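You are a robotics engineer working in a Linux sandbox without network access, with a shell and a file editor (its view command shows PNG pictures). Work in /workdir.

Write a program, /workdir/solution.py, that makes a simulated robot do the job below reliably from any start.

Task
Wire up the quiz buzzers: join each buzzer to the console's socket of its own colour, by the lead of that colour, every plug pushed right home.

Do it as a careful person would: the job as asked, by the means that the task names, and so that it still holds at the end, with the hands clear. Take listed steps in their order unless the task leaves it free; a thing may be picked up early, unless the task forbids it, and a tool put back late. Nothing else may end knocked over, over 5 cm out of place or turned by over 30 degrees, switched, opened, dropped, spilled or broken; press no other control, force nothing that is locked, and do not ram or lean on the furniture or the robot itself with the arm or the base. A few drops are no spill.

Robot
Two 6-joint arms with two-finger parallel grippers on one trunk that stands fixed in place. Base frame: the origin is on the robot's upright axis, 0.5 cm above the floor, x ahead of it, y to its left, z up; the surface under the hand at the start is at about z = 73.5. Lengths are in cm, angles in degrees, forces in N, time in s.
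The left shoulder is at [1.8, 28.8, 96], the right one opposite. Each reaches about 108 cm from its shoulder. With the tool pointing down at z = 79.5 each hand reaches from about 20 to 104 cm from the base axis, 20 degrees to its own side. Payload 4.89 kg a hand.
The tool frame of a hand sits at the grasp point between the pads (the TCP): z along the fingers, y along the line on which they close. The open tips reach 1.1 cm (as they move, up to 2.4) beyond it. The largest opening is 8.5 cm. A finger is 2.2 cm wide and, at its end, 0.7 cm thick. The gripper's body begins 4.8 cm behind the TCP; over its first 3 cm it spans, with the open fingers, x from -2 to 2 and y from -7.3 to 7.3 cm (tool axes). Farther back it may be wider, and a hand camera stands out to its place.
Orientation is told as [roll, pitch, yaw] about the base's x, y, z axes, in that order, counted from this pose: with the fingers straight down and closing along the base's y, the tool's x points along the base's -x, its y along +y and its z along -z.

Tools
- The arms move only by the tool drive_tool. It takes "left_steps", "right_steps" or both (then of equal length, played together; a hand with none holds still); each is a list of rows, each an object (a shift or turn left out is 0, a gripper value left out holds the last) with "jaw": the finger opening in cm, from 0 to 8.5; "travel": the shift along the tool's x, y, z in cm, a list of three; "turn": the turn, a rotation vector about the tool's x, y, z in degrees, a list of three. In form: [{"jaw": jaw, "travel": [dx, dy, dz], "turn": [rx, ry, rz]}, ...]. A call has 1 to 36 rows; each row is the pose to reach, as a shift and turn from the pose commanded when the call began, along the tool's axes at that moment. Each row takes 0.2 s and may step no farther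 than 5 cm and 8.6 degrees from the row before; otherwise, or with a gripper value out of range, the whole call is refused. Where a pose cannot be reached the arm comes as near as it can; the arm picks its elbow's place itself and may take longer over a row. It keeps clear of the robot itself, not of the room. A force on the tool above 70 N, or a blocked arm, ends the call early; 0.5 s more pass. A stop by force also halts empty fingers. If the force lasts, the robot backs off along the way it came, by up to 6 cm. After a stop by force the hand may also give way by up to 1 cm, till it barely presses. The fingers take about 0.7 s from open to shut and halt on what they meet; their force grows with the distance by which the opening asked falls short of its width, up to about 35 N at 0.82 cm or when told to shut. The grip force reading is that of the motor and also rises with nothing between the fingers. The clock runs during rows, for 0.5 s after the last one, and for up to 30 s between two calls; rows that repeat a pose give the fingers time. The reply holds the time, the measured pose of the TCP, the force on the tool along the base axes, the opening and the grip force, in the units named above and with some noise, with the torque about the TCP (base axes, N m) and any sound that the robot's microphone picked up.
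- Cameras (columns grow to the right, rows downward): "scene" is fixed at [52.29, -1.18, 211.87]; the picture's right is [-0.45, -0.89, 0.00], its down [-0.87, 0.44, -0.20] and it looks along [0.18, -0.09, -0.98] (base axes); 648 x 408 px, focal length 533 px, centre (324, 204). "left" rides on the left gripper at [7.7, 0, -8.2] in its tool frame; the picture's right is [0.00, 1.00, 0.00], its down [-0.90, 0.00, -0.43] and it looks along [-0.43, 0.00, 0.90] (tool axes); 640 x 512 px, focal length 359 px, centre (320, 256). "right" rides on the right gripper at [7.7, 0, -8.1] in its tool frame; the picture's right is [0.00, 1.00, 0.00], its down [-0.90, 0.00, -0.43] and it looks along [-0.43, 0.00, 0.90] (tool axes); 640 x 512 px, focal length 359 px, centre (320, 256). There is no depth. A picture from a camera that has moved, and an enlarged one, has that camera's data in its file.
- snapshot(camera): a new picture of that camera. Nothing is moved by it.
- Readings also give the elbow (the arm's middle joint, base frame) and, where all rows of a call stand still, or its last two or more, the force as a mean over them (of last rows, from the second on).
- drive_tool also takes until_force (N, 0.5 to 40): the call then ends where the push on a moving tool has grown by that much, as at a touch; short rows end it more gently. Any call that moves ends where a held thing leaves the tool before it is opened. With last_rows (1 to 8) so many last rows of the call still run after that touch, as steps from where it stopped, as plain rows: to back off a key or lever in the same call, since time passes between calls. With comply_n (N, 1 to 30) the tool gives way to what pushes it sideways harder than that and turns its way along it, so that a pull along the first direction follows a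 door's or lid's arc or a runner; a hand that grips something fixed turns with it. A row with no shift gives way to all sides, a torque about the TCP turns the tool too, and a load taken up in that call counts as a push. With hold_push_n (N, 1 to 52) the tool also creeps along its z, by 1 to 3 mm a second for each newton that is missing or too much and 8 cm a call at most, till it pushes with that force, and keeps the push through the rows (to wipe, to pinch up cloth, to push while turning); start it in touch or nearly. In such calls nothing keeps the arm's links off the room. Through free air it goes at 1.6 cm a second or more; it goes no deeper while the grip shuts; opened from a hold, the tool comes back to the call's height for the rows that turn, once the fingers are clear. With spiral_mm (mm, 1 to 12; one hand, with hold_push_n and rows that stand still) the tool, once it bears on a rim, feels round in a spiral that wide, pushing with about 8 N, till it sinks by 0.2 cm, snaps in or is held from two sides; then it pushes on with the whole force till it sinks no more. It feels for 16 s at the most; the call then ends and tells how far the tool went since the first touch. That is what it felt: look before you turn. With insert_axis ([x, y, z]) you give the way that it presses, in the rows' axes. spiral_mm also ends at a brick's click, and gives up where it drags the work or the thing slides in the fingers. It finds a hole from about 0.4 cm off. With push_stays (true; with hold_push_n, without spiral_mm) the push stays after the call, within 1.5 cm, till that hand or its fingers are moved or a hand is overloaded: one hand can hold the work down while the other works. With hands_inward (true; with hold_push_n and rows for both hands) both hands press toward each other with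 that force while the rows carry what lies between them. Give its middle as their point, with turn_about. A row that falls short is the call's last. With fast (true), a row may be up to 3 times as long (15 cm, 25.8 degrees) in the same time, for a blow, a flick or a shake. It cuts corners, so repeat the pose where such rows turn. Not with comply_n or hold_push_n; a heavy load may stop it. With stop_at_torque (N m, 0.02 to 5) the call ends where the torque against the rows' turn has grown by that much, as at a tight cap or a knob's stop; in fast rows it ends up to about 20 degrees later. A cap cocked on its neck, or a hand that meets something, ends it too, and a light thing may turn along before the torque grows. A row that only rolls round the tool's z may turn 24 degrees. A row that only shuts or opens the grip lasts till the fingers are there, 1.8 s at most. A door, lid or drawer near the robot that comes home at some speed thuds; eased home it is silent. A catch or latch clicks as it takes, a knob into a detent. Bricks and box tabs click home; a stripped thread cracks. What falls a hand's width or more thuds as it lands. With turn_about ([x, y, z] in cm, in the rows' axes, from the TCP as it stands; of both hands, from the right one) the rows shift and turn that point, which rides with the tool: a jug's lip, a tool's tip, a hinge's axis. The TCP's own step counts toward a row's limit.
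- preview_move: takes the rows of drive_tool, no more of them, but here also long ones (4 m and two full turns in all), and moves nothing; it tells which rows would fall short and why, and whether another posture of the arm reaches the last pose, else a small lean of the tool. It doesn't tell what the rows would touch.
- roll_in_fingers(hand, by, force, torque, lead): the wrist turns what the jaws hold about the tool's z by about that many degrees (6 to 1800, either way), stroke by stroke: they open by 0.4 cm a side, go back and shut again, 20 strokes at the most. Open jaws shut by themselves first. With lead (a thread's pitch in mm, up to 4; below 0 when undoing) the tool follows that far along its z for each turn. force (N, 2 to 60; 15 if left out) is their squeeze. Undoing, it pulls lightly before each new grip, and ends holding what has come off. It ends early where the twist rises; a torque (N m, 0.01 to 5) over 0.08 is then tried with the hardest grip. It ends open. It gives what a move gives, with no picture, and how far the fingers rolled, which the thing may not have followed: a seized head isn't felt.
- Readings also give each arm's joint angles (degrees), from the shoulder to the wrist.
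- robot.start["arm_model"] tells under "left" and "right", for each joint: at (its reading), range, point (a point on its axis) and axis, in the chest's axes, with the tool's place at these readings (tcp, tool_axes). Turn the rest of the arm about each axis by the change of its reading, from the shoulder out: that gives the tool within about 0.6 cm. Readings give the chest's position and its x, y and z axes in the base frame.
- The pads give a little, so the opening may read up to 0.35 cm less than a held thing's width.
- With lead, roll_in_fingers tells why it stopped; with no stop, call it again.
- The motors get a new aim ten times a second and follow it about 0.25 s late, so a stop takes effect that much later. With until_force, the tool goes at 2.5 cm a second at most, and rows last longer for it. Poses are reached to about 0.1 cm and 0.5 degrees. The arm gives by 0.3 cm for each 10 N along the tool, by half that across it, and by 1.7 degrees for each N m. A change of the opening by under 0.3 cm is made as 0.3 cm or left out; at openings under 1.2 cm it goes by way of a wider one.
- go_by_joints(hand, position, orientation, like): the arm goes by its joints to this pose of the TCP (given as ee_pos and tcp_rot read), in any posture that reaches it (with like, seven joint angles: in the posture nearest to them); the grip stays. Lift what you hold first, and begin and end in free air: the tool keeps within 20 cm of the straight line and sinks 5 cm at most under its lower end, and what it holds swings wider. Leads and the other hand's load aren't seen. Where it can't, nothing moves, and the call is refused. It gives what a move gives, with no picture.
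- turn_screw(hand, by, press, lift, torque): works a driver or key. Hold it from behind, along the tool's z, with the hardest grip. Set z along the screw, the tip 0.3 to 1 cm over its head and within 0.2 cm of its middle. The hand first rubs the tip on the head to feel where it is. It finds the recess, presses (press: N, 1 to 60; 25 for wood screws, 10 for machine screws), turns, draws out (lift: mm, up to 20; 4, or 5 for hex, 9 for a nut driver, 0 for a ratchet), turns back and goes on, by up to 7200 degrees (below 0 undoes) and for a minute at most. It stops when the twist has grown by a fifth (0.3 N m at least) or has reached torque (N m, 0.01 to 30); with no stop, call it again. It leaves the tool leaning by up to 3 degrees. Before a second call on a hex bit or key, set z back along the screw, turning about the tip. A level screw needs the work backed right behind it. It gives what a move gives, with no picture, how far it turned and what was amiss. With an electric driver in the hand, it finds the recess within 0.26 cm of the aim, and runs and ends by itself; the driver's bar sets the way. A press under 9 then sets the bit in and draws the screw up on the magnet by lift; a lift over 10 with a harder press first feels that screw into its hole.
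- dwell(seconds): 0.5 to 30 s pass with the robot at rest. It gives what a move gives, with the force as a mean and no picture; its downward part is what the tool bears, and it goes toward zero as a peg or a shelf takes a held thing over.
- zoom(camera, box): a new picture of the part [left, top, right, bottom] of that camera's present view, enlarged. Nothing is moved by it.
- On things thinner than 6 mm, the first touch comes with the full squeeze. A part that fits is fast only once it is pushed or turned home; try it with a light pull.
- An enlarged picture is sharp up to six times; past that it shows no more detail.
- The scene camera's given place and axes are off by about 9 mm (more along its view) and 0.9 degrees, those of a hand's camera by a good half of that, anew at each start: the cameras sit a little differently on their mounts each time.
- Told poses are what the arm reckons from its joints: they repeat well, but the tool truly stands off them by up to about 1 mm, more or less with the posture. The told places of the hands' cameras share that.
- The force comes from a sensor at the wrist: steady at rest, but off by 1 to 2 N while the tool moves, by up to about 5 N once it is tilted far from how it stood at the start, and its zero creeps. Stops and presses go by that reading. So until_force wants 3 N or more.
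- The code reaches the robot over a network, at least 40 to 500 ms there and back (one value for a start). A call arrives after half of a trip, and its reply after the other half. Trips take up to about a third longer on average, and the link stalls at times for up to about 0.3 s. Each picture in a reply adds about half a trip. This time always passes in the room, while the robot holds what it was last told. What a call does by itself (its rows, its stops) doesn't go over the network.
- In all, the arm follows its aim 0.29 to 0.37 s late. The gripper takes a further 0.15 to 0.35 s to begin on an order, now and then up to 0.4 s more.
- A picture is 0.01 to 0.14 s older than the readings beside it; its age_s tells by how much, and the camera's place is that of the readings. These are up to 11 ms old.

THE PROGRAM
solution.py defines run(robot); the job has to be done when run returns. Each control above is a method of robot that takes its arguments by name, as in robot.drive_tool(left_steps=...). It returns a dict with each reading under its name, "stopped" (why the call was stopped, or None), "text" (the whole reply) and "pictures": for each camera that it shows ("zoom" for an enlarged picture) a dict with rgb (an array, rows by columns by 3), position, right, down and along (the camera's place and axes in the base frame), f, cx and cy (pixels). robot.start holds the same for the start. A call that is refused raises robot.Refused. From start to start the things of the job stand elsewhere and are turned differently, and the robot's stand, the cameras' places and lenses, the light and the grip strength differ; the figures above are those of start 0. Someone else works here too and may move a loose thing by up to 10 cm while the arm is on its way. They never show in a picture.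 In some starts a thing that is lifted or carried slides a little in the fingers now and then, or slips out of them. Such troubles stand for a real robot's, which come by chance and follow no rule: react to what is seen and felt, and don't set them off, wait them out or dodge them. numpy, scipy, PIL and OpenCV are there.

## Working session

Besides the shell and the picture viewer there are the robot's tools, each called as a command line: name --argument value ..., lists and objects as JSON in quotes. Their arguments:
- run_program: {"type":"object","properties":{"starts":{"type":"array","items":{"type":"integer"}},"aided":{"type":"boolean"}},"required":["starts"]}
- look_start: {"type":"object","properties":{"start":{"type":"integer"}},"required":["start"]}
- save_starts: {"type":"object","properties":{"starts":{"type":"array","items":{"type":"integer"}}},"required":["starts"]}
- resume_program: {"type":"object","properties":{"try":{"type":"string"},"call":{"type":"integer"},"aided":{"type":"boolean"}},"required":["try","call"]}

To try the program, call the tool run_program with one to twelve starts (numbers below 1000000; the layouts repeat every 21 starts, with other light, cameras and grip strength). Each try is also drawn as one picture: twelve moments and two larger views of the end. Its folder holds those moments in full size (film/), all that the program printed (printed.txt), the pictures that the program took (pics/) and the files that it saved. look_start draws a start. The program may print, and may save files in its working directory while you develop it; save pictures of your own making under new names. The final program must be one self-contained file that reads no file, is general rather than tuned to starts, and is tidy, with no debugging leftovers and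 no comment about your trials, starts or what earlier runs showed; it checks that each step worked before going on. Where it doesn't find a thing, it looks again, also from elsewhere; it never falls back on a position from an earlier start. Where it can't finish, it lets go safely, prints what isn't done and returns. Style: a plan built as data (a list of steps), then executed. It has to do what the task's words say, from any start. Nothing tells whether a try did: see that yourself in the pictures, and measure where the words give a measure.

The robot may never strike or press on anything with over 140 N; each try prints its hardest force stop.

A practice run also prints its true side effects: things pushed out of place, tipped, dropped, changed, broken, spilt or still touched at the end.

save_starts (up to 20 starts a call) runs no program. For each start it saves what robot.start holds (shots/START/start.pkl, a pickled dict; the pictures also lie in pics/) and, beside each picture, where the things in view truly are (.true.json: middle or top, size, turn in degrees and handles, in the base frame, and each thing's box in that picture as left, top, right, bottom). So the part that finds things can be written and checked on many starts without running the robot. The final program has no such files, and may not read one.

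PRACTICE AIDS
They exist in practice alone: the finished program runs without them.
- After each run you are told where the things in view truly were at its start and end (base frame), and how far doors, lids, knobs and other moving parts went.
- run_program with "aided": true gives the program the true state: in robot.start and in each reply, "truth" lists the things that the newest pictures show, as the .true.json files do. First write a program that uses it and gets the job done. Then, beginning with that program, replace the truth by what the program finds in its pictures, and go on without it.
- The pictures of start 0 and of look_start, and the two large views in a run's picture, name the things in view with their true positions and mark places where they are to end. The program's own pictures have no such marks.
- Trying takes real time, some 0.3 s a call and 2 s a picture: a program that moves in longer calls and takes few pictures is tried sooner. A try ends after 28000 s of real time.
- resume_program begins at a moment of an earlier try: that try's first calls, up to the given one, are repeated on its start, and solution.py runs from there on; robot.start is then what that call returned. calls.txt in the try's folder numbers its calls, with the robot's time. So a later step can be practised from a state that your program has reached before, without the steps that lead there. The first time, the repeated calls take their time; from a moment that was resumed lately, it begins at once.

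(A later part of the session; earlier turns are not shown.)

View /workdir/out/a.png

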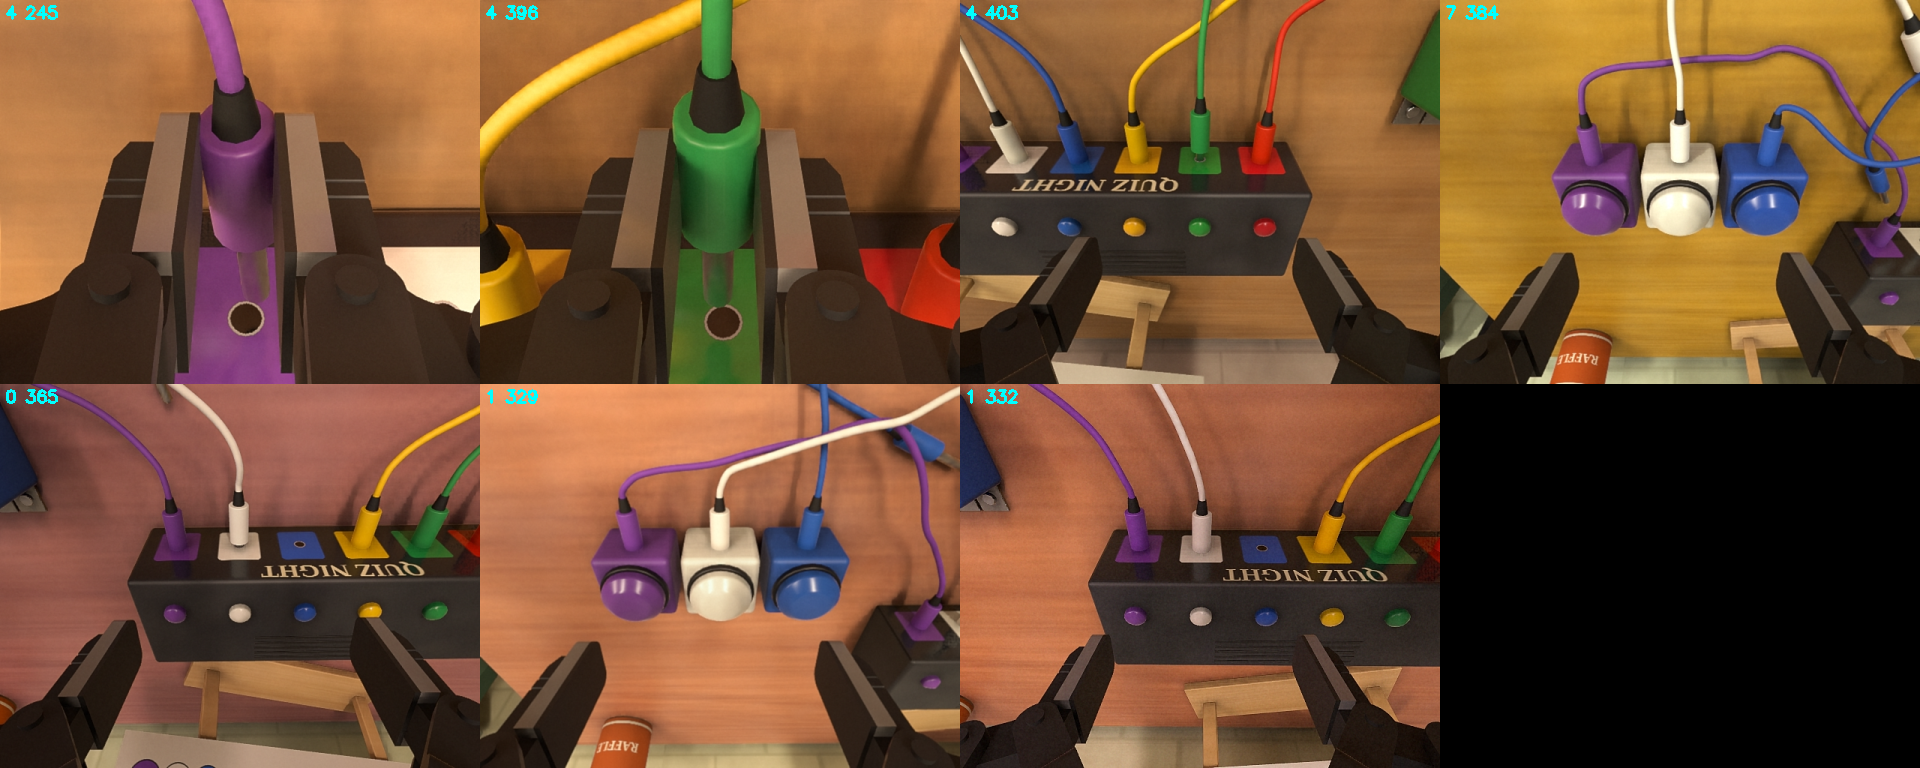

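```bash
cd /workdir && wc -l src/*.py dev/* 2>/dev/null; cat src/a_head.py src/b_hand.py
```

```text
   153 src/a_head.py
   140 src/b_hand.py
   152 src/c_sockets.py
   205 src/d_plugs.py
    81 src/e_room.py
    77 src/f_survey.py
   119 src/g_grasp.py
   276 src/h_job.py
    43 src/i_plan.py
    47 dev/ba1.py
    28 dev/base0.py
     2 dev/col.pkl
    40 dev/colstat.py
    28 dev/e1.py
    36 dev/e2.py
    33 dev/e3.py
    40 dev/e4.py
     4 dev/ed.py
    12 dev/f1.py
    11 dev/g1.py
    16 dev/geo.py
    12 dev/lay.py
     4 dev/log.sh
    26 dev/m1.py
    14 dev/m2.py
     1 dev/mk.sh
    15 dev/mont.py
     8 dev/pick.py
    29 dev/reach.py
     5 dev/seq.py
    13 dev/sheet.py
    10 dev/sheet2.py
    14 dev/t1.py
    33 dev/t2.py
    25 dev/t3.py
    19 dev/t4.py
    17 dev/truth.py
    20 dev/views.py
    57 dev/vis0.py
    50 dev/wrap.py
  1915 total
"""Wire up the quiz buzzers: each lead joins a buzzer to the console socket of its colour.

Lengths are in cm, angles in degrees, forces in N.  Poses are 4 x 4 matrices in the bench
frame: its origin is on the table under the middle of the console's row of sockets, x points
into the sockets, y to the left, z up.  A plug's frame sits in the middle of its barrel, with
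x toward the tip of its pin.
"""
import copy
import functools
import itertools
from collections import namedtuple

import cv2
import numpy as np
from scipy.optimize import least_squares
from scipy.spatial.transform import Rotation

COLOURS = ("red", "yellow", "green", "blue", "white", "purple")

# The things.
TABLE_ROUGHLY = 74.0
SOCKET_HEIGHT = 3.2
CONSOLE_PITCH = 4.8
WORK_AREA = ((-33, -52, 0), (11, 52, 9))
BARREL_RADIUS, PIN_RADIUS, CORD_RADIUS = 0.7, 0.31, 0.21
SLEEVE_END, BARREL_HALF, PIN_TIP = -2.6, 1.6, 4.4
SEATED = 1.4                # from the middle of a plug that is home to the mouth of its socket

# The robot.
FINGER_TIP = 2.45           # beyond the TCP, with the jaws nearly shut
FINGER_HALF_WIDTH = 1.1
FINGER_THICKNESS = 0.75
JAW_OPEN = 8.5
TRAVEL_HEIGHT = 12.5
REACH_SPARE = 1.5           # an arm is kept this far from full stretch
WRIST_TURN = 115
TOUCH, TUG = 4, 7           # forces that end an approach, and a carry


class Failed(Exception):
    """A step did not work out; it may be tried again."""


# ---------------------------------------------------------------- geometry

def frame(position=(0, 0, 0), roll=0, pitch=0, yaw=0):
    pose = np.eye(4)
    pose[:3, :3] = Rotation.from_euler("xyz", [roll, pitch, yaw], degrees=True).as_matrix()
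    pose[:3, 3] = position
    return pose


inverse = np.linalg.inv
FINGERS_DOWN = np.diag([-1.0, 1.0, -1.0, 1.0])


def transform(pose, points):
    return np.asarray(points, float) @ pose[:3, :3].T + pose[:3, 3]


def shifted(pose, by):
    return frame(by) @ pose


def unit(vectors):
    return vectors / np.linalg.norm(vectors, axis=-1, keepdims=True)


def heading(vector):
    return float(np.degrees(np.arctan2(vector[1], vector[0])))


def turn_of(pose):
    return Rotation.from_matrix(pose[:3, :3]).as_rotvec(degrees=True)


def between(start, end, stride, swing=7.0):
    """Evenly spaced poses after start, up to and including end."""
    travel, turn = end[:3, 3] - start[:3, 3], turn_of(inverse(start) @ end)
    count = int(max(np.linalg.norm(travel) / stride, np.linalg.norm(turn) / swing)) + 1
    poses = []
    for part in np.arange(1, count + 1) / count:
        pose = shifted(start, travel * part)
        pose[:3, :3] = start[:3, :3] @ Rotation.from_rotvec(turn * part, degrees=True).as_matrix()
        poses.append(pose)
    return poses


def through(poses, stride):
    return [pose for leg in zip(poses, poses[1:]) for pose in between(*leg, stride)]


def apart(first, second):
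    return float(np.linalg.norm(first[:3, 3] - second[:3, 3]))


def grid(xs, ys, zs=(0,)):
    return np.array(list(itertools.product(xs, ys, zs)), float)


def corners(box):
    return grid(*zip(*box))


class View:
    """A picture and the pose of its camera (x right, y down, z along the view)."""

    def __init__(self, picture):
        self.rgb = np.ascontiguousarray(picture["rgb"], np.uint8)
        self.focal = picture["f"]
        self.centre = np.array([picture["cx"], picture["cy"]]) - 0.5
        axes = np.stack([picture[name] for name in ("right", "down", "along")], axis=1)
        self.told = frame(picture["position"])
        self.told[:3, :3] = Rotation.from_matrix(axes).as_matrix()
        self.camera = self.told
        self.tool = self.opening = None
        self.smooth = cv2.GaussianBlur(self.rgb.astype(np.float32), (0, 0), 0.7)

    @property
    def eye(self):
        return self.camera[:3, 3]

    def within(self, pose):
        """The same view, told in the frame of this pose."""
        view = copy.copy(self)
        view.camera = inverse(pose) @ self.camera
        return view

    def project(self, points):
        local = (np.asarray(points) - self.eye) @ self.camera[:3, :3]
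        return self.centre + self.focal * local[..., :2] / np.maximum(local[..., 2:], 0.5)

    def rays(self, pixels):
        flat = (np.asarray(pixels, float) - self.centre) / self.focal
        return flat @ self.camera[:3, :2].T + self.camera[:3, 2]

    def on_plane(self, pixels, level, axis=2):
        """Where the pixels' rays meet the plane on which this coordinate has this value."""
        rays = self.rays(pixels)
        return self.eye + rays * ((level - self.eye[axis]) / rays[..., axis])[..., None]

    def scale(self, points):
        """Pixels per cm at these points."""
        return self.focal / ((np.asarray(points) - self.eye) @ self.camera[:3, 2])

    def sample(self, image, points, outside=0):
        """The image's values at these points: blended for floats, the nearest for labels."""
        pixels = self.project(points).astype(np.float32)
        mode = cv2.INTER_LINEAR if image.dtype == np.float32 else cv2.INTER_NEAREST
        values = cv2.remap(image, pixels.reshape(len(pixels), -1, 2), None, mode, borderValue=outside)
        return values.reshape(pixels.shape[:-1] + image.shape[2:])


# ---------------------------------------------------------------- a hand

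class Hand:
    """One arm with its gripper and camera, driven in the bench frame."""

    def __init__(self, robot, name):
        self.robot, self.name = robot, name
        self.side = 1 if name == "left" else -1
        self.reply = robot.start
        self.bench = np.eye(4)      # the bench frame in the base frame, as this arm has it
        self.fix = np.eye(4)        # the true camera in the told camera's frame
        self.first_view = View(robot.start["pictures"][name])
        self.mount = inverse(self.pose) @ self.first_view.told
        self.held = None            # the plug that the hand carries, in the tool frame
        self.rest = frame((50, 36 * self.side, TABLE_ROUGHLY + 32)) @ FINGERS_DOWN
        self.parked = False
        model = robot.start["arm_model"][name]
        joints, axes = np.array(model["point"]), np.array(model["axis"])
        self.shoulder = joints[0] + robot.start["chest position"]
        self.links = sum(np.linalg.norm(np.cross(joints[b] - joints[a], axes[1]))
                         for a, b in ((0, 3), (3, 4)))
        self.sideways = (joints[6] - joints[0]) @ axes[1]
        self.wrist = abs((joints[6] - joints[5]) @ axes[5])
        self.length = abs((model["tcp"] - joints[5]) @ axes[6])

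    def reading(self, what):
        return self.reply[f"{self.name}_{what}"]

    @property
    def pose(self):
        told = frame(self.reading("ee_pos"), *self.reading("tcp_rot")) @ FINGERS_DOWN
        return inverse(self.bench) @ told

    @property
    def force(self):
        return np.asarray(self.reading("force"), float) @ self.bench[:3, :3]

    @property
    def opening(self):
        return self.reading("gripper_width")

    def spare(self, pose):
        """How far the arm is from full stretch with the tool at this pose."""
        pose = self.bench @ pose
        wrist = pose[:3, 3] - self.length * pose[:3, 2] - self.shoulder
        out = np.sqrt(max(wrist[0] ** 2 + wrist[1] ** 2 - self.sideways ** 2, 1.0))
        plane = frame(yaw=heading(wrist) - heading((out, self.sideways)))[:3, :3]
        link = self.wrist * unit(np.cross(plane[:, 1], -pose[:3, 2])) @ plane
        return self.links - np.hypot(out - link[0], wrist[2] - link[2])

    def reaches(self, pose):
        return self.spare(pose) >= REACH_SPARE

    def drive(self, rows, **options):
        self.parked = False
        try:
            self.reply = self.robot.drive_tool(**{f"{self.name}_steps": rows}, **options)
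        except self.robot.Refused as refusal:
            raise Failed(f"a move was refused: {refusal}") from refusal
        return self.reply["stopped"]

    def move(self, *waypoints, stride=4.0, jaw=None, **options):
        """Go through the waypoints in straight lines; gives why it stopped early, or None."""
        origin = self.pose
        poses = through((origin,) + waypoints, stride)
        grip = {} if jaw is None else {"jaw": jaw}
        for first in range(0, len(poses), 36):
            batch = poses[first:first + 36]
            steps = [inverse(origin) @ pose for pose in batch]
            rows = [{"travel": step[:3, 3].tolist(), "turn": turn_of(step).tolist(), **grip}
                    for step in steps]
            if self.drive(rows, **options):
                break
            origin = batch[-1]
        return self.reply["stopped"]

    def feel(self, *waypoints, force=TOUCH):
        """Move in short rows and stop at a touch; gives how far the tool is from the end."""
        self.move(*waypoints, stride=0.5, until_force=force)
        return apart(self.pose, waypoints[-1])

    def travel(self, *waypoints, jaw=None):
        """Rise above the things on the table, then move."""
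        rise = TRAVEL_HEIGHT - self.pose[2, 3]
        if rise > 0.5:
            waypoints = (shifted(self.pose, (0, 0, rise)),) + waypoints
        if self.move(*waypoints, jaw=jaw):
            raise Failed(f"the {self.name} arm was stopped on its way")

    def grip(self, opening):
        self.drive([{"jaw": opening}])

    def release(self):
        """Open the fingers a little and draw them back."""
        self.grip(float(np.clip(self.opening + 0.8, 1.3, JAW_OPEN)))
        self.held = None
        self.move(self.pose @ frame((0, 0, -8)))

    def park(self):
        if not self.parked:
            self.travel(inverse(self.bench) @ self.rest)
            self.parked = True

    def look(self, closely_at=None):
        if closely_at is None:
            picture = self.robot.snapshot(camera=self.name)["pictures"][self.name]
        else:
            lens = copy.copy(self.first_view)
            lens.camera = self.pose @ self.mount @ self.fix
            size = np.array(lens.rgb.shape[1::-1])
            part = size * 3 // 8
            corner = np.clip(lens.project(closely_at) - part / 2, 0, size - part).astype(int)
            box = np.r_[corner, corner + part].tolist()
            picture = self.robot.zoom(camera=self.name, box=box)["pictures"]["zoom"]
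        view = View(picture)
        view.opening = self.opening
        return self.place(view)

    def place(self, view):
        """Set a view of this hand's camera in the bench frame."""
        view.camera = inverse(self.bench) @ view.told @ self.fix
        view.tool = inverse(self.bench) @ view.told @ inverse(self.mount)
        return view

    def viewpoint(self, target, distance, yaw=0, tilt=0, above=10):
        """A tool pose that shows the target so many degrees above the picture's middle.

        Where the arm falls short, it is moved toward the shoulder.
        """
        pose = frame(target, pitch=-tilt, yaw=yaw) @ FINGERS_DOWN
        camera = pose @ self.mount @ self.fix @ frame(roll=above)
        pose = shifted(pose, target - transform(camera, (0, 0, distance)))
        inward = unit((transform(inverse(self.bench), self.shoulder) - pose[:3, 3]) * (1, 1, 0))
        for _ in range(60):
            if self.reaches(pose):
                break
            pose = shifted(pose, inward)
        return pose
```

```bash
cd /workdir && cat src/c_sockets.py src/d_plugs.py
```

```text
# ---------------------------------------------------------------- finding the sockets

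HUES = {"red": (-22, 22), "yellow": (26, 68), "green": (85, 175), "blue": (195, 252),
        "purple": (256, 332)}
STRONG_CHANNEL = {"red": 0, "yellow": 0, "white": 0, "green": 1, "blue": 2, "purple": 2}
Mark = namedtuple("Mark", "colour view pixel")


def hue_saturation_value(rgb):
    hsv = cv2.cvtColor(np.float32(rgb).reshape(-1, 1, 3) / 255, cv2.COLOR_RGB2HSV)
    hue, saturation, value = np.moveaxis(hsv.reshape(np.shape(rgb)), -1, 0)
    return (hue + 22) % 360 - 22, saturation, value


def colour_name(rgb):
    hue, saturation, value = hue_saturation_value(rgb)
    if value > 0.42 and saturation < (0.22 if 190 < hue < 330 else 0.4):
        return "white"
    for name, (low, high) in HUES.items():
        if low <= hue < high and value > 0.14 and saturation > (0.6 if high < 80 else 0.3):
            return name
    return None


def socket_marks(view):
    """Dark spots in an evenly coloured face: they may be sockets."""
    marks = []
    for channel, level in itertools.product(range(3), (0.55, 0.75)):
        plane = view.smooth[..., channel]
        filled = cv2.morphologyEx(plane, cv2.MORPH_CLOSE, np.ones((19, 19), np.uint8))
        dark = (plane < level * filled) & (filled - plane > 10)
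        count, spots, stats, middles = cv2.connectedComponentsWithStats(dark.astype(np.uint8))
        for index in range(1, count):
            x, y, width, height, area = stats[index]
            rim = 3 + int(0.4 * np.sqrt(area))
            room = min(x, y, plane.shape[1] - x - width, plane.shape[0] - y - height)
            if not 4 <= area <= 1200 or area < 0.4 * width * height or room < rim:
                continue
            window = np.s_[y - rim:y + height + rim, x - rim:x + width + rim]
            away = cv2.distanceTransform((spots[window] != index).astype(np.uint8), cv2.DIST_L2, 3)
            ring = view.smooth[window][(away > rim / 2) & (away <= rim)]
            face = np.median(ring, axis=0)
            colour, pixel = colour_name(face), middles[index]
            if (STRONG_CHANNEL.get(colour) == channel and view.rays(pixel)[2] < -0.2
                    and np.percentile(np.abs(ring - face).max(axis=1), 90) < 0.22 * face.max()
                    and all(np.linalg.norm(mark.pixel - pixel) > 4 for mark in marks)):
                size = max(width, height) / view.scale(view.on_plane(pixel, SOCKET_HEIGHT))
                if 0.3 < size < 1.3:
                    marks.append(Mark(colour, view, pixel))
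    return marks


def mark_place(mark):
    return mark.view.on_plane(mark.pixel, SOCKET_HEIGHT)


def hole_middle(view, colour, guess):
    """The middle of the socket's hole in the upright face through guess, or None."""
    ys, zs = np.meshgrid(*2 * [np.linspace(-0.7, 0.7, 71)])
    offsets, radii = np.stack([0 * ys, ys, zs], axis=-1), np.hypot(ys, zs)
    middle = np.array(guess, float)
    for _ in range(5):
        patch = view.sample(view.smooth, middle + offsets)[..., STRONG_CHANNEL[colour]]
        face = np.median(patch[(radii > 0.5) & (radii < 0.7)])
        hole = np.median(patch[radii < 0.18])
        if hole > 0.85 * face - 1:
            return None
        weights = np.clip(2 * (face - patch) / (face - hole) - 0.5, 0, 1) * (radii < 0.55)
        middle += np.tensordot(weights, offsets, 2) / weights.sum()
    return middle if 0.24 < 0.02 * np.sqrt(weights.sum() / np.pi) < 0.44 else None


def console_row(marks):
    """The best row of evenly spaced sockets: its frame, and its colours from right to left."""
    places = np.array([mark_place(mark) for mark in marks])
    best_score, best = 2.0, (None, [])
    for a, b in itertools.permutations(range(len(marks)), 2):
        span = places[b] - places[a]
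        gaps = np.linalg.norm(span) / CONSOLE_PITCH
        if not 1.8 < gaps < 5.3 or abs(gaps - round(gaps)) > 0.25 or unit(span)[1] < 0.3:
            continue
        row = {}
        for slot in range(6):
            misses = np.linalg.norm(places - places[a] - span * slot / round(gaps), axis=1)
            nearest = int(misses.argmin())
            if misses[nearest] < 1.2:
                row.setdefault(marks[nearest].colour, (1 - misses[nearest] / 2, places[nearest]))
        score = sum(weight for weight, _ in row.values())
        if score > best_score:
            middle = np.mean([place for _, place in row.values()], axis=0) * (1, 1, 0)
            best_score, best = score, (frame(middle, yaw=heading(span) - 90), list(row))
    return best


def rough_sockets(marks, order):
    """The sockets' places: the console's from its row, the buzzers' where marks crowd."""
    sockets = {("console", colour): np.array([0, (slot - 2.5) * CONSOLE_PITCH, SOCKET_HEIGHT])
               for slot, colour in enumerate(order)}
    for colour in COLOURS:
        places = np.array([mark_place(mark) for mark in marks if mark.colour == colour])
        places = np.array([place for place in places if abs(place[1]) > 17 and place[0] < 10])
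        if len(places) >= 3:
            gaps = np.linalg.norm(places[:, None] - places, axis=2)
            support = np.exp(-(gaps / 1.5) ** 2).sum(axis=1)
            sockets["buzzer", colour] = places[gaps[support.argmax()] < 2].mean(axis=0)
    return sockets


def calibrate(hand, marks, order):
    """Fit the camera's seat, the bench frame and the buzzers' places to the marks.

    Gives the sockets that several views agree on.
    """
    found = {}
    for tolerance in (2.5, 0.6):
        sockets = rough_sockets(marks, order)
        names, guesses = list(sockets), np.array(list(sockets.values()))
        seen = []
        for mark, (index, name) in itertools.product(marks, enumerate(names)):
            place = mark_place(mark)
            if mark.colour == name[1] and np.linalg.norm(place - guesses[index]) < tolerance:
                hole = hole_middle(mark.view, mark.colour, place)
                if hole is not None:
                    seen.append((index, mark.view.told, mark.view.project(hole)))
        if len(seen) < 15:
            return {}
        which, told, pixels = map(np.array, zip(*seen))
        lens = marks[0].view

        def unpack(x):
            places = guesses.copy()
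            places[6:, :2] += x[10:].reshape(-1, 2)
            return frame(x[:3], *x[3:6]), hand.bench @ frame(x[6:9], yaw=x[9]), places

        def misses(x):
            fix, bench, places = unpack(x)
            to_camera = inverse(told @ fix) @ bench
            local = np.einsum("nij,nj->ni", to_camera[:, :3, :3], places[which]) + to_camera[:, :3, 3]
            return lens.centre + lens.focal * local[:, :2] / local[:, 2:] - pixels

        x = np.zeros(2 * len(names) - 2)
        for loss in ("soft_l1", "cauchy"):
            x = least_squares(lambda x: np.r_[misses(x).ravel(), 0.2 * x[:6], 0.01 * x[6:]],
                              x, loss=loss, f_scale=0.5).x
        agreed = np.bincount(which[np.linalg.norm(misses(x), axis=1) < 1.2], minlength=len(names))
        hand.fix, hand.bench, places = unpack(x)
        for mark in marks:
            hand.place(mark.view)
        found = {name: place for name, place, count in zip(names, places, agreed) if count >= 3}
    return found


# ---------------------------------------------------------------- finding the plugs

TABLE, BLACK, METAL, HIDDEN = range(len(COLOURS), len(COLOURS) + 4)
Plug = namedtuple("Plug", "colour pose score")


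def outline_mask(view, shapes):
    """Where these convex shapes, each given by its corners, lie in the picture."""
    mask = np.zeros(view.rgb.shape[:2], np.uint8)
    for points in shapes:
        pixels = np.clip(view.project(points), -20000, 20000).round().astype(np.int32)
        cv2.fillConvexPoly(mask, cv2.convexHull(pixels), 1)
    return mask > 0


def label_pixels(view, hidden):
    """For each pixel: the number of a lead's colour, or TABLE, BLACK, METAL or HIDDEN."""
    image = cv2.GaussianBlur(view.smooth, (0, 0), 0.6)
    hue, saturation, value = hue_saturation_value(image)
    tint = np.log((image[..., ::2] + 8) / (image[..., 1:2] + 8))
    wood = ~hidden & (hue < 70) & (saturation > 0.28)
    if wood.mean() < 0.05:
        wood = ~hidden
    plain = wood & (np.abs(tint - np.median(tint[wood], axis=0)) < (0.12, 0.25)).all(axis=2)
    sums = cv2.resize(np.dstack([image, np.ones_like(value)]) * plain[..., None], None,
                      fx=0.125, fy=0.125, interpolation=cv2.INTER_AREA)
    sums = cv2.GaussianBlur(sums, (0, 0), 2.5) + 0.002 * sums.mean(axis=(0, 1)) + 1e-9
    table = cv2.resize(sums[..., :3] / sums[..., 3:], value.shape[::-1])

    ratio = (image + 2) / (table + 2)
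    redder, bluer = np.moveaxis(tint - np.log((table[..., ::2] + 8) / (table[..., 1:2] + 8)), 2, 0)
    yellower = np.log((np.maximum(image[..., 1] - image[..., 2], 0) + 15)
                      / (np.maximum(table[..., 1] - table[..., 2], 0) + 15))
    tests = {"red": (redder > 0.36) & (saturation > 0.6),
             "yellow": (yellower - np.clip(bluer, -0.3, 0) - np.clip(redder, -0.1, 0) > 0.42)
             & (saturation > 0.6),
             "green": (saturation > 0.33) & (value > 0.1),
             "blue": (saturation > 0.38) & (value > 0.14),
             "purple": (saturation > 0.33) & (value > 0.14) & (bluer > 0.3),
             "white": (saturation < 0.42) & (ratio[..., 1] > 1.25) & (ratio[..., 2] > 1.45)}
    labels = np.full(value.shape, TABLE, np.uint8)
    labels[(redder < -0.13) | (bluer > 0.35)] = METAL
    labels[(labels == METAL) & (ratio[..., 0] < 0.45)] = BLACK
    for colour, test in tests.items():
        low, high = HUES.get(colour, (-360, 360))
        labels[test & (hue >= low) & (hue < high)] = COLOURS.index(colour)
    labels[hidden] = HIDDEN
    return labels


def plug_points(states, eye, marks):
    """Points of plugs with these states (x, y, z, pitch, yaw), as seen from the eye.

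    Each mark is a distance along the plug, across it, and from its axis toward the eye.
    """
    pitch, yaw = np.radians(states[:, 3]), np.radians(states[:, 4])
    along = np.stack([np.cos(pitch) * np.cos(yaw), np.cos(pitch) * np.sin(yaw), -np.sin(pitch)], 1)
    across = unit(np.cross(eye - states[:, :3], along))
    return states[:, None, :3] + marks @ np.stack([along, across, np.cross(along, across)], 1)


def state_of(pose):
    return np.r_[pose[:3, 3], -np.degrees(np.arcsin(pose[2, 0])), heading(pose[:3, 0])]


def pose_of(state):
    return frame(state[:3], pitch=state[3], yaw=state[4])


def surface(alongs, acrosses, radius=0.0):
    return np.array([(s, t, np.sqrt(max(radius ** 2 - t ** 2, 0))) for s in alongs for t in acrosses])


# For a plug's barrel, the strips beside it, its sleeve, its pin and its cord: their marks, and
# what the plug's own colour, another lead's colour, TABLE, BLACK, METAL and HIDDEN count for there.
PLUG_PARTS = (
    (surface(np.linspace(-1.4, 1.4, 8), (-0.52, -0.2, 0.2, 0.52), BARREL_RADIUS),
     (0.55, 0.2, -0.2, -0.2, -0.1, 0.2)),
    (surface(np.linspace(-1.4, 1.4, 6), (-0.95, 0.95)), (-0.3, 0, 0, 0, 0, -0.05)),
    (surface((-2.4, -2.1, -1.8), (-0.17, 0, 0.17), 0.33), (-0.1, 0.08, -0.1, 0.25, 0.1, 0.08)),
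    (surface(np.linspace(2.1, 4.1, 6), (-0.14, 0.14), PIN_RADIUS), (-0.2, 0.05, -0.1, 0.1, 0.1, 0.04)),
    (surface(np.linspace(-3.8, -2.9, 4), (0,), CORD_RADIUS), (0.1, 0.03, -0.05, -0.05, -0.05, 0.03)),
)


def likeness(view, labels, colour, states, parts=PLUG_PARTS):
    """How much the picture looks like a plug of this colour in each state; 1 at best."""
    total = 0
    for marks, (own, other, *rest) in parts:
        worth = np.array([own if name == colour else other for name in COLOURS] + rest)
        seen = view.sample(labels, plug_points(states, view.eye, marks), HIDDEN)
        total = total + worth[seen].mean(axis=1)
    return total


def plug_outline():
    """Marks on a plug's outline, and the way out of the plug at each."""
    marks = []
    for side in (-1, 1):
        radii = ([(s, 0.69) for s in np.linspace(-1.4, 1.4, 9)]
                 + [(s, 0.28 + 0.14 * (s - SLEEVE_END)) for s in np.linspace(-2.5, -1.7, 6)]
                 + [(s, PIN_RADIUS) for s in np.linspace(2.7, 4.0, 5)])
        marks += [((s, side * radius, 0), (0, side, 0)) for s, radius in radii]
    for angle in np.radians(np.linspace(-60, 60, 9)):
        across, up = np.sin(angle), np.cos(angle)
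        for s, radius in ((SLEEVE_END, CORD_RADIUS), (-BARREL_HALF, 0.42), (1.55, 0.66), (4.3, 0.24)):
            marks.append(((s, radius * across, radius * up), (up, 0.7 * across, 0)))
    return np.array(marks).transpose(1, 0, 2)


OUTLINE, OUTWARD = plug_outline()


def sharpness(view, states, gap):
    """How well the plug's outline in each state lies on edges of the picture; 1 at best."""
    inside, outside = (
        np.sqrt(view.sample(view.smooth, plug_points(states, view.eye, OUTLINE + side * gap * OUTWARD)))
        for side in (-1, 1))
    step = np.linalg.norm(inside - outside, axis=2)
    return (step / (step + 2.0)).mean(axis=1)


def climb(score, state, spread, rounds=6, count=200):
    """The best state near this one, by a random search that narrows round by round."""
    random = np.random.default_rng(0)
    shape = np.diag(np.square(spread, dtype=float))
    for _ in range(rounds):
        states = random.multivariate_normal(state, shape, count)
        states[0] = state
        scores = score(states)
        best = states[np.argsort(-scores)[:count // 10]]
        state, shape = best[0], 0.1 * shape + np.cov(best.T)
    return state, scores.max()


def middles(view, mask, height, thinnest, thickest, spacing):
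    """Places on the middle lines of those parts of the mask that have such a radius."""
    depth = cv2.distanceTransform(mask.astype(np.uint8), cv2.DIST_L2, 3)
    rows, columns = np.nonzero((depth > 1) & (depth >= cv2.dilate(depth, np.ones((3, 3))) - 0.5))
    places = view.on_plane(np.stack([columns, rows], axis=1), height)
    radii = depth[rows, columns] / view.scale(places)
    inside = ((places > WORK_AREA[0]) & (places < WORK_AREA[1])).all(axis=1)
    places = places[inside & (radii > thinnest) & (radii < thickest)]
    return places[np.unique(np.round(places / spacing), axis=0, return_index=True)[1]][:600]


def find_plugs(view, labels, colour):
    """The plugs of this colour that lie on the table in this view, the clearest first."""
    places = middles(view, labels == COLOURS.index(colour), BARREL_RADIUS, 0.38, 1.6, 0.3)
    if not len(places):
        return []
    states = np.array([(*place, 0, yaw) for place in places for yaw in range(-180, 180, 8)])
    scores = likeness(view, labels, colour, states)
    plugs = []
    for _ in range(6):
        if scores.max() < 0.4:
            break
        seed = states[scores.argmax()]
        scores[np.linalg.norm((transform(inverse(pose_of(seed)), states[:, :3])) / (2, 1, 1), axis=1) < 1] = 0
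        state, score = climb(lambda s: likeness(view, labels, colour, s), seed, (0.15, 0.15, 0, 0, 4), 3)
        state, _ = climb(lambda s: sharpness(view, s, 0.1) + 0.5 * likeness(view, labels, colour, s),
                         state, (0.08, 0.08, 0, 0, 2), 4)
        if score > 0.55 and all(np.linalg.norm(plug.pose[:3, 3] - state[:3]) > 1 for plug in plugs):
            plugs.append(Plug(colour, pose_of(state), score))
    return sorted(plugs, key=lambda plug: -plug.score)


def find_cords(view, labels, colour):
    """Poses along the straighter pieces of cord of this colour, with x along the cord."""
    own = COLOURS.index(colour)
    places = middles(view, labels == own, CORD_RADIUS, 0.1, 0.42, 1.0)
    if not len(places):
        return []
    yaws = np.arange(-90, 90, 5)
    lines = np.array([transform(frame(yaw=yaw), grid(np.linspace(-1.5, 1.5, 11), (0,))) for yaw in yaws])
    cover = (view.sample(labels, places[:, None, None] + lines, HIDDEN) == own).mean(axis=2)
    doubled = cover ** 8 @ np.exp(2j * np.radians(yaws))
    return [frame(place, yaw=np.angle(way, deg=True) / 2)
            for place, way, best in zip(places, doubled, cover.max(axis=1)) if best > 0.9]


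def refit(views, pose, spread):
    """The plug pose near this one that fits the edges in the views best, and how well it does."""
    views, state = [view.within(pose) for view in views], np.zeros(5)
    for gap, share, doubt in ((0.15, 1.0, 0.008), (0.04, 0.35, 0.003)):
        def fit(states):
            return np.mean([sharpness(view, states, max(gap, 1.5 / view.scale(np.zeros(3))))
                            for view in views], axis=0)

        state, _ = climb(lambda s: fit(s) - doubt * np.square(s / spread).sum(axis=1),
                         state, np.multiply(spread, share), 7, 300)
    return pose @ pose_of(state), fit(state[None])[0]


def plug_gap(view, labels, colour, socket):
    """How far the plug in this socket is from home; None if there is none."""
    states = np.array([(*(socket - (SEATED + gap, 0, 0)), 0, 0) for gap in np.arange(-0.2, 2.6, 0.1)])
    scores = likeness(view, labels, colour, states, PLUG_PARTS[::2])
    if scores.max() < 0.6:
        return None
    best = states[np.argmax(scores + sharpness(view, states, 0.12))]
    pose, fit = refit([view], pose_of(best), (0.3, 0.1, 0.02, 0.3, 1))
    return socket[0] - SEATED - pose[0, 3] if fit > 0.25 else None
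```

```bash
cd /workdir && cat src/e_room.py src/f_survey.py src/g_grasp.py
```

```text
# ---------------------------------------------------------------- keeping clear

def finger_sections(opening):
    """A finger and its links, from the tip back: half their depth, inner and outer y, and z."""
    half = opening / 2
    tip = np.sqrt(5.75 ** 2 - (half - 0.57) ** 2) - 3.3
    outline = ((FINGER_HALF_WIDTH, FINGER_THICKNESS, 0), (1.1, 0.8, 0.55), (1.1, 1.2, 0.65),
               (1.1, 1.45, 1.1), (1.1, 1.45, 3.5), (1.5, 1.8, 3.9), (1.5, 2.8, 4.55),
               (1.5, 3.05, 4.9), (2.0, 3.8, 6.4), (2.0, max(6.4 - half, 3.1), 9.3))
    return np.array([(depth, half, half + outer, tip - back) for depth, outer, back in outline])


def finger_parts(opening):
    """The corners of the fingers' convex parts, in the tool frame."""
    sections = finger_sections(opening)
    return [np.vstack([grid((-depth, depth), (side * inner, side * outer), (z,))
                       for depth, inner, outer, z in pair])
            for pair in zip(sections, sections[1:]) for side in (-1, 1)]


@functools.cache
def gripper_points(opening):
    """Points all over the gripper and its camera, in the tool frame."""
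    sections = finger_sections(opening)
    fingers = [grid(np.linspace(-depth, depth, 3), side * np.linspace(inner, outer, 4), (z,))
               for low, high in zip(sections, sections[1:]) for side in (-1, 1)
               for depth, inner, outer, z in np.linspace(low, high, int(low[3] - high[3]) + 1, False)]
    return np.vstack(fingers + [grid((-2, 2), np.linspace(-6.4, 6.4, 9), (-6.9,)),
                                grid((-3.8, 0, 3.8), (-3.8, 0, 3.8), (-9.5,)),
                                grid((6, 8, 10), (-1.8, 0, 1.8), (-7.4,))])


PLUG_POINTS = np.vstack([grid((-3.5, SLEEVE_END, 2.5, 3.5, PIN_TIP), (-0.3, 0.3), (-0.3,)),
                         grid((-BARREL_HALF, 0, BARREL_HALF), (-0.6, 0.6), (-0.6, 0.6))])


def fixed_boxes(sockets):
    """The console, and each buzzer with its dome and its bracket."""
    boxes = [((0, -15, 0), (10, 15, 8.2))]
    for (kind, _), (x, y, _) in sockets.items():
        if kind == "buzzer":
            boxes += [((x, y - 3, 0), (x + 6, y + 3, 5)),
                      ((x + 0.5, y - 2.5, 5), (x + 5.5, y + 2.5, 6.6)),
                      ((x + 1.1, y - 1.9, 6), (x + 4.9, y + 1.9, 7.7)),
                      ((x + 6, y - 2.6, 0), (x + 8.2, y + 2.6, 0.5))]
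    return boxes


def seated_box(socket):
    return socket + (SLEEVE_END - SEATED, -0.7, -0.7), socket + (0, 0.7, 0.7)


def clearance(points, boxes):
    """The least distance from the points to the boxes; below zero inside one."""
    low, high = np.array(boxes, float).transpose(1, 0, 2)
    near = (np.maximum(low - points.max(axis=0), points.min(axis=0) - high) < 5).all(axis=1)
    outside = np.maximum(low[near] - points[:, None], points[:, None] - high[near])
    distances = np.linalg.norm(np.maximum(outside, 0), axis=2) + np.minimum(outside.max(axis=2), 0)
    return distances.min(initial=5)


def room_for(tool, opening, boxes):
    return clearance(transform(tool, gripper_points(opening)), boxes)


def way_round(start, end, sockets):
    """The corners of a short way over the table that leads round the console and the buzzers."""
    boxes = [box for box in fixed_boxes(sockets) if box[1][2] > 1]
    start, end = (np.r_[place[:2], 0] for place in (start, end))
    gates = grid((-0.5, -15.5), (-19, 19))
    wanted = min(2.5, clearance(np.array([start, end]), boxes)) - 0.1

    def cost(way):
        points = np.vstack([np.linspace(a, b, 30) for a, b in zip(way, way[1:])])
        length = np.linalg.norm(np.diff(way, axis=0), axis=1).sum()
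        return length + 50 * max(0, wanted - clearance(points, boxes))

    return min((np.array([start, *via, end]) for count in range(3)
                for via in itertools.permutations(gates, count)), key=cost)


# ---------------------------------------------------------------- the bench

class Bench:
    """The two hands and what is known of the things before them."""

    def __init__(self, robot):
        self.hands = [Hand(robot, "left"), Hand(robot, "right")]
        self.ready = []         # hands whose camera is calibrated
        self.sockets = {}       # (kind, colour) -> middle of the hole
        self.filled = set()     # sockets that hold their plug

    def use(self, hand):
        for other in self.hands:
            if other is not hand:
                other.park()
        return hand

    def obstacles(self):
        return fixed_boxes(self.sockets) + [seated_box(self.sockets[name]) for name in self.filled]

    def labels(self, view, boxes):
        """The view's labels, with the fingers and these boxes counted as hiding the table."""
        fingers = [transform(view.tool, part) for part in finger_parts(view.opening)]
        hidden = outline_mask(view, fingers + [corners(box) for box in boxes])
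        return label_pixels(view, cv2.dilate(hidden.astype(np.uint8), np.ones((5, 5))) > 0)

    def view_from(self, hand, *viewpoint, **angles):
        self.use(hand).travel(hand.viewpoint(*viewpoint, **angles), jaw=JAW_OPEN)
        return hand.look()

    def find_console(self):
        """Set the bench frame roughly; gives the console's colours from right to left."""
        for hand in self.hands:
            hand.bench = frame((0, 0, TABLE_ROUGHLY))
        views = [hand.place(hand.first_view) for hand in self.hands]
        bearings = itertools.cycle((-10, 20, -40, 45, 5, -25))
        for attempt in range(10):
            row, order = console_row([mark for view in views for mark in socket_marks(view)])
            if row is None:
                bench = frame(yaw=next(bearings)) @ frame((85, 0, TABLE_ROUGHLY))
            else:
                bench = self.hands[0].bench @ row
            for hand in self.hands:
                hand.bench = bench
            if len(order) == len(COLOURS) and attempt > 0:
                return order
            hand = max(self.hands, key=lambda hand: hand.spare(FINGERS_DOWN))
            views = [self.view_from(hand, (0, 0, SOCKET_HEIGHT), (29, 25, 33)[attempt % 3] if order else 42,
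                                    yaw=(0, 15, 0, -15)[attempt % 4], tilt=20, above=6)]
        raise Failed("the console was not found")

    def survey(self):
        """Find all twelve sockets, and calibrate both hands' cameras on them."""
        order = self.find_console()
        for hand in sorted(self.hands, key=lambda hand: hand.parked):
            side, marks = hand.side, []
            # Where to look (x, y), from how far, and the view's yaw, tilt and aim.
            rounds = ((((0, 0), 25, -35, 12, 0), ((0, 0), 24, 20, 33, 24), ((-5, 18), 34, 0, 25, 16),
                       ((-8, 30), 27, 25, 22, 5), ((-8, 30), 26, -25, 20, 10)),
                      (((-8, 32), 25, 0, 28, 12), ((-8, 26), 30, -10, 30, 5), ((0, 4), 24, -15, 22, 8)),
                      (((-8, 42), 30, 0, 25, 10), ((-14, 32), 28, 12, 30, 5), ((-2, 32), 30, -12, 25, 15)))
            for looks in rounds:
                for (x, y), distance, yaw, tilt, above in looks:
                    marks += socket_marks(self.view_from(hand, (x, side * y, SOCKET_HEIGHT), distance,
                                                         yaw=side * yaw, tilt=tilt, above=above))
                found = calibrate(hand, marks, order)
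                buzzers = [name for name in found if name[0] == "buzzer" and side * found[name][1] > 0]
                if len(buzzers) >= 3 and len(found) >= 8:
                    break
            if len(found) >= 5:
                self.ready.append(hand)
                self.sockets.update({name: found[name] for name in found
                                     if name[0] == "console" or name in buzzers})
        if not self.ready:
            raise Failed("the sockets could not be measured")


# ---------------------------------------------------------------- choosing a grasp

# A barrel, or a piece of cord so far behind its barrel, with x toward the pin.
Target = namedtuple("Target", "pose radius behind cost")
# A way to take a target.  Only a firm one will do to push the plug home; the others serve
# to bring it out into the open.
Style = namedtuple("Style", "firm along tilt roll jaw turn cost")
Grasp = namedtuple("Grasp", "hand target style cost")
UNSEEN_COST = 6             # of a cord whose plug is not in view

BARREL_STYLES = [
    Style(True, along, tilt, roll, jaw, 0,
          0.5 * abs(along + 0.3) + 0.04 * abs(tilt - 18) + 0.1 * abs(roll) + 2.2 - jaw)
    for along, tilt, roll, jaw in itertools.product(
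        (-0.3, 0.15, -0.7), (18, 24, 12, 30), (0, -7, 7), (2.2, 1.9))
] + [
    Style(False, along, tilt, roll, 1.9, turn,
          4 + 0.4 * abs(along + 0.3) + 0.03 * abs(tilt - 10) + 0.1 * abs(roll) + turn / 360)
    for along, tilt, roll, turn in itertools.product(
        (-0.3, -1.0, -1.6, 0.5, 1.3), (10, 0, 20, 30, -10), (0, -8, 8, -14, 14), (0, 180))
]
CORD_STYLES = [Style(False, 0, tilt, 0, jaw, turn, 4.5 + 0.08 * tilt + 1.7 - jaw)
               for tilt, jaw, turn in itertools.product((0, 8, 16), (1.7, 1.25), (0, 180))]


def tool_angles(tool):
    return Rotation.from_matrix((tool @ FINGERS_DOWN)[:3, :3]).as_euler("xyz", degrees=True)


def fingertips(tool):
    return transform(tool, (0, 0, FINGER_TIP))


def grip_pose(target, style):
    """The tool pose with the fingertips as far round the target as the table lets them go."""
    lean = np.radians(style.tilt)
    depth = FINGER_TIP + (FINGER_HALF_WIDTH * abs(np.sin(lean)) - 0.6) / np.cos(lean)
    tool = (target.pose @ frame((style.along, 0, 0), roll=style.roll)
            @ frame(pitch=-style.tilt, yaw=style.turn) @ FINGERS_DOWN @ frame((0, 0, -depth)))
    extent = np.array([FINGER_HALF_WIDTH, style.jaw / 2 + FINGER_THICKNESS, FINGER_TIP])
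    lowest = transform(tool, corners((-extent, extent)))[:, 2].min()
    floor = 0.08 if target.radius == BARREL_RADIUS else -0.12
    return tool @ frame((0, 0, max(0, floor - lowest) / tool[2, 2]))


def in_hand(tool, plug):
    """The plug's pose in the tool frame once the pads have centred it."""
    relative = inverse(tool) @ plug
    along = unit(relative[:3, 0] * (1, 0, 1))
    across = np.array([0, -np.sign(along[0]), 0])
    held = frame(relative[:3, 3] * (1, 0, 1))
    held[:3, :3] = np.stack([along, across, np.cross(along, across)], axis=1)
    return held


def bite(held):
    """The length of barrel that lies between the pads."""
    axis = transform(held, grid(np.linspace(-BARREL_HALF, BARREL_HALF, 64), (0,)))
    return 2 * BARREL_HALF * np.mean((abs(axis[:, 0]) < FINGER_HALF_WIDTH) & (axis[:, 2] < FINGER_TIP - 0.1))


def before(socket, held, gap):
    """The tool pose that has the tip of the held plug's pin so far before the socket."""
    return frame(socket - (PIN_TIP + gap, 0, 0)) @ inverse(held)


def can_plug(hand, held, socket):
    tool = before(socket, held, SEATED - PIN_TIP)
    _, pitch, yaw = tool_angles(tool)
    return abs(yaw) < 10 and -38 < pitch < -9 and hand.reaches(tool)


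def can_take(hand, target, style, socket, boxes):
    tool = grip_pose(target, style)
    held = in_hand(tool, target.pose)
    if target.radius == BARREL_RADIUS and bite(held) < (1.1 if style.firm else 0.35):
        return False
    return (abs(tool_angles(tool)[2]) < WRIST_TURN and hand.reaches(tool)
            and (not style.firm or can_plug(hand, held, socket))
            and room_for(tool, style.jaw, boxes) > 0.25)


def clutter(view, labels, points, colour=None, own=1.0):
    """The share of these points at which something lies on the table."""
    worth = np.array([own if name == colour else 1 for name in COLOURS] + [0, 0.5, 0.25, 0.1])
    return worth[view.sample(labels, points, HIDDEN)].mean()


def crowding(view, labels, colour, target, along, jaw):
    """The cost of what lies where the fingers would come down, and of what lies across the target."""
    def share(half_length, sideways, own=1.0):
        points = grid(along + np.linspace(-half_length, half_length, 11), np.r_[sideways, -sideways])
        return clutter(view, labels, transform(target.pose, points), colour, own)

    outer = jaw / 2 + FINGER_THICKNESS
    return (22 * share(1.25, np.linspace(target.radius + 0.25, outer + 0.1, 5))
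            + 5 * share(0.8, outer + np.array([0.35, 0.7]))
            + 15 * share(1.25, np.array([0.15, 0.5]) * target.radius, own=0))


def find_targets(view, labels, colour, seated):
    """The loose plugs of this colour and the pieces of cord by which they can be drawn."""
    plugs = find_plugs(view, labels, colour)[:2 - len(seated)]
    targets = [Target(plug.pose, BARREL_RADIUS, 0, 6 * max(0, 0.85 - plug.score)) for plug in plugs]
    for cord in find_cords(view, labels, colour):
        if any(np.linalg.norm(cord[:3, 3] - socket) < 12 and abs(cord[1, 3] - socket[1]) < 4.5
               for socket in seated):
            continue
        if not plugs:
            targets.append(Target(cord, CORD_RADIUS, 6, UNSEEN_COST - 0.1 * cord[0, 3]))
        for plug in plugs:
            relative = inverse(plug.pose) @ cord
            behind, aside = -relative[0, 3], abs(relative[1, 3])
            if 3.6 < behind < 20 and aside < 0.6 * behind - 1.4:
                pose = cord if relative[0, 0] > 0 else cord @ frame(yaw=180)
                targets.append(Target(pose, CORD_RADIUS, behind, 0.2 * behind + 0.2 * aside))
    return targets
```

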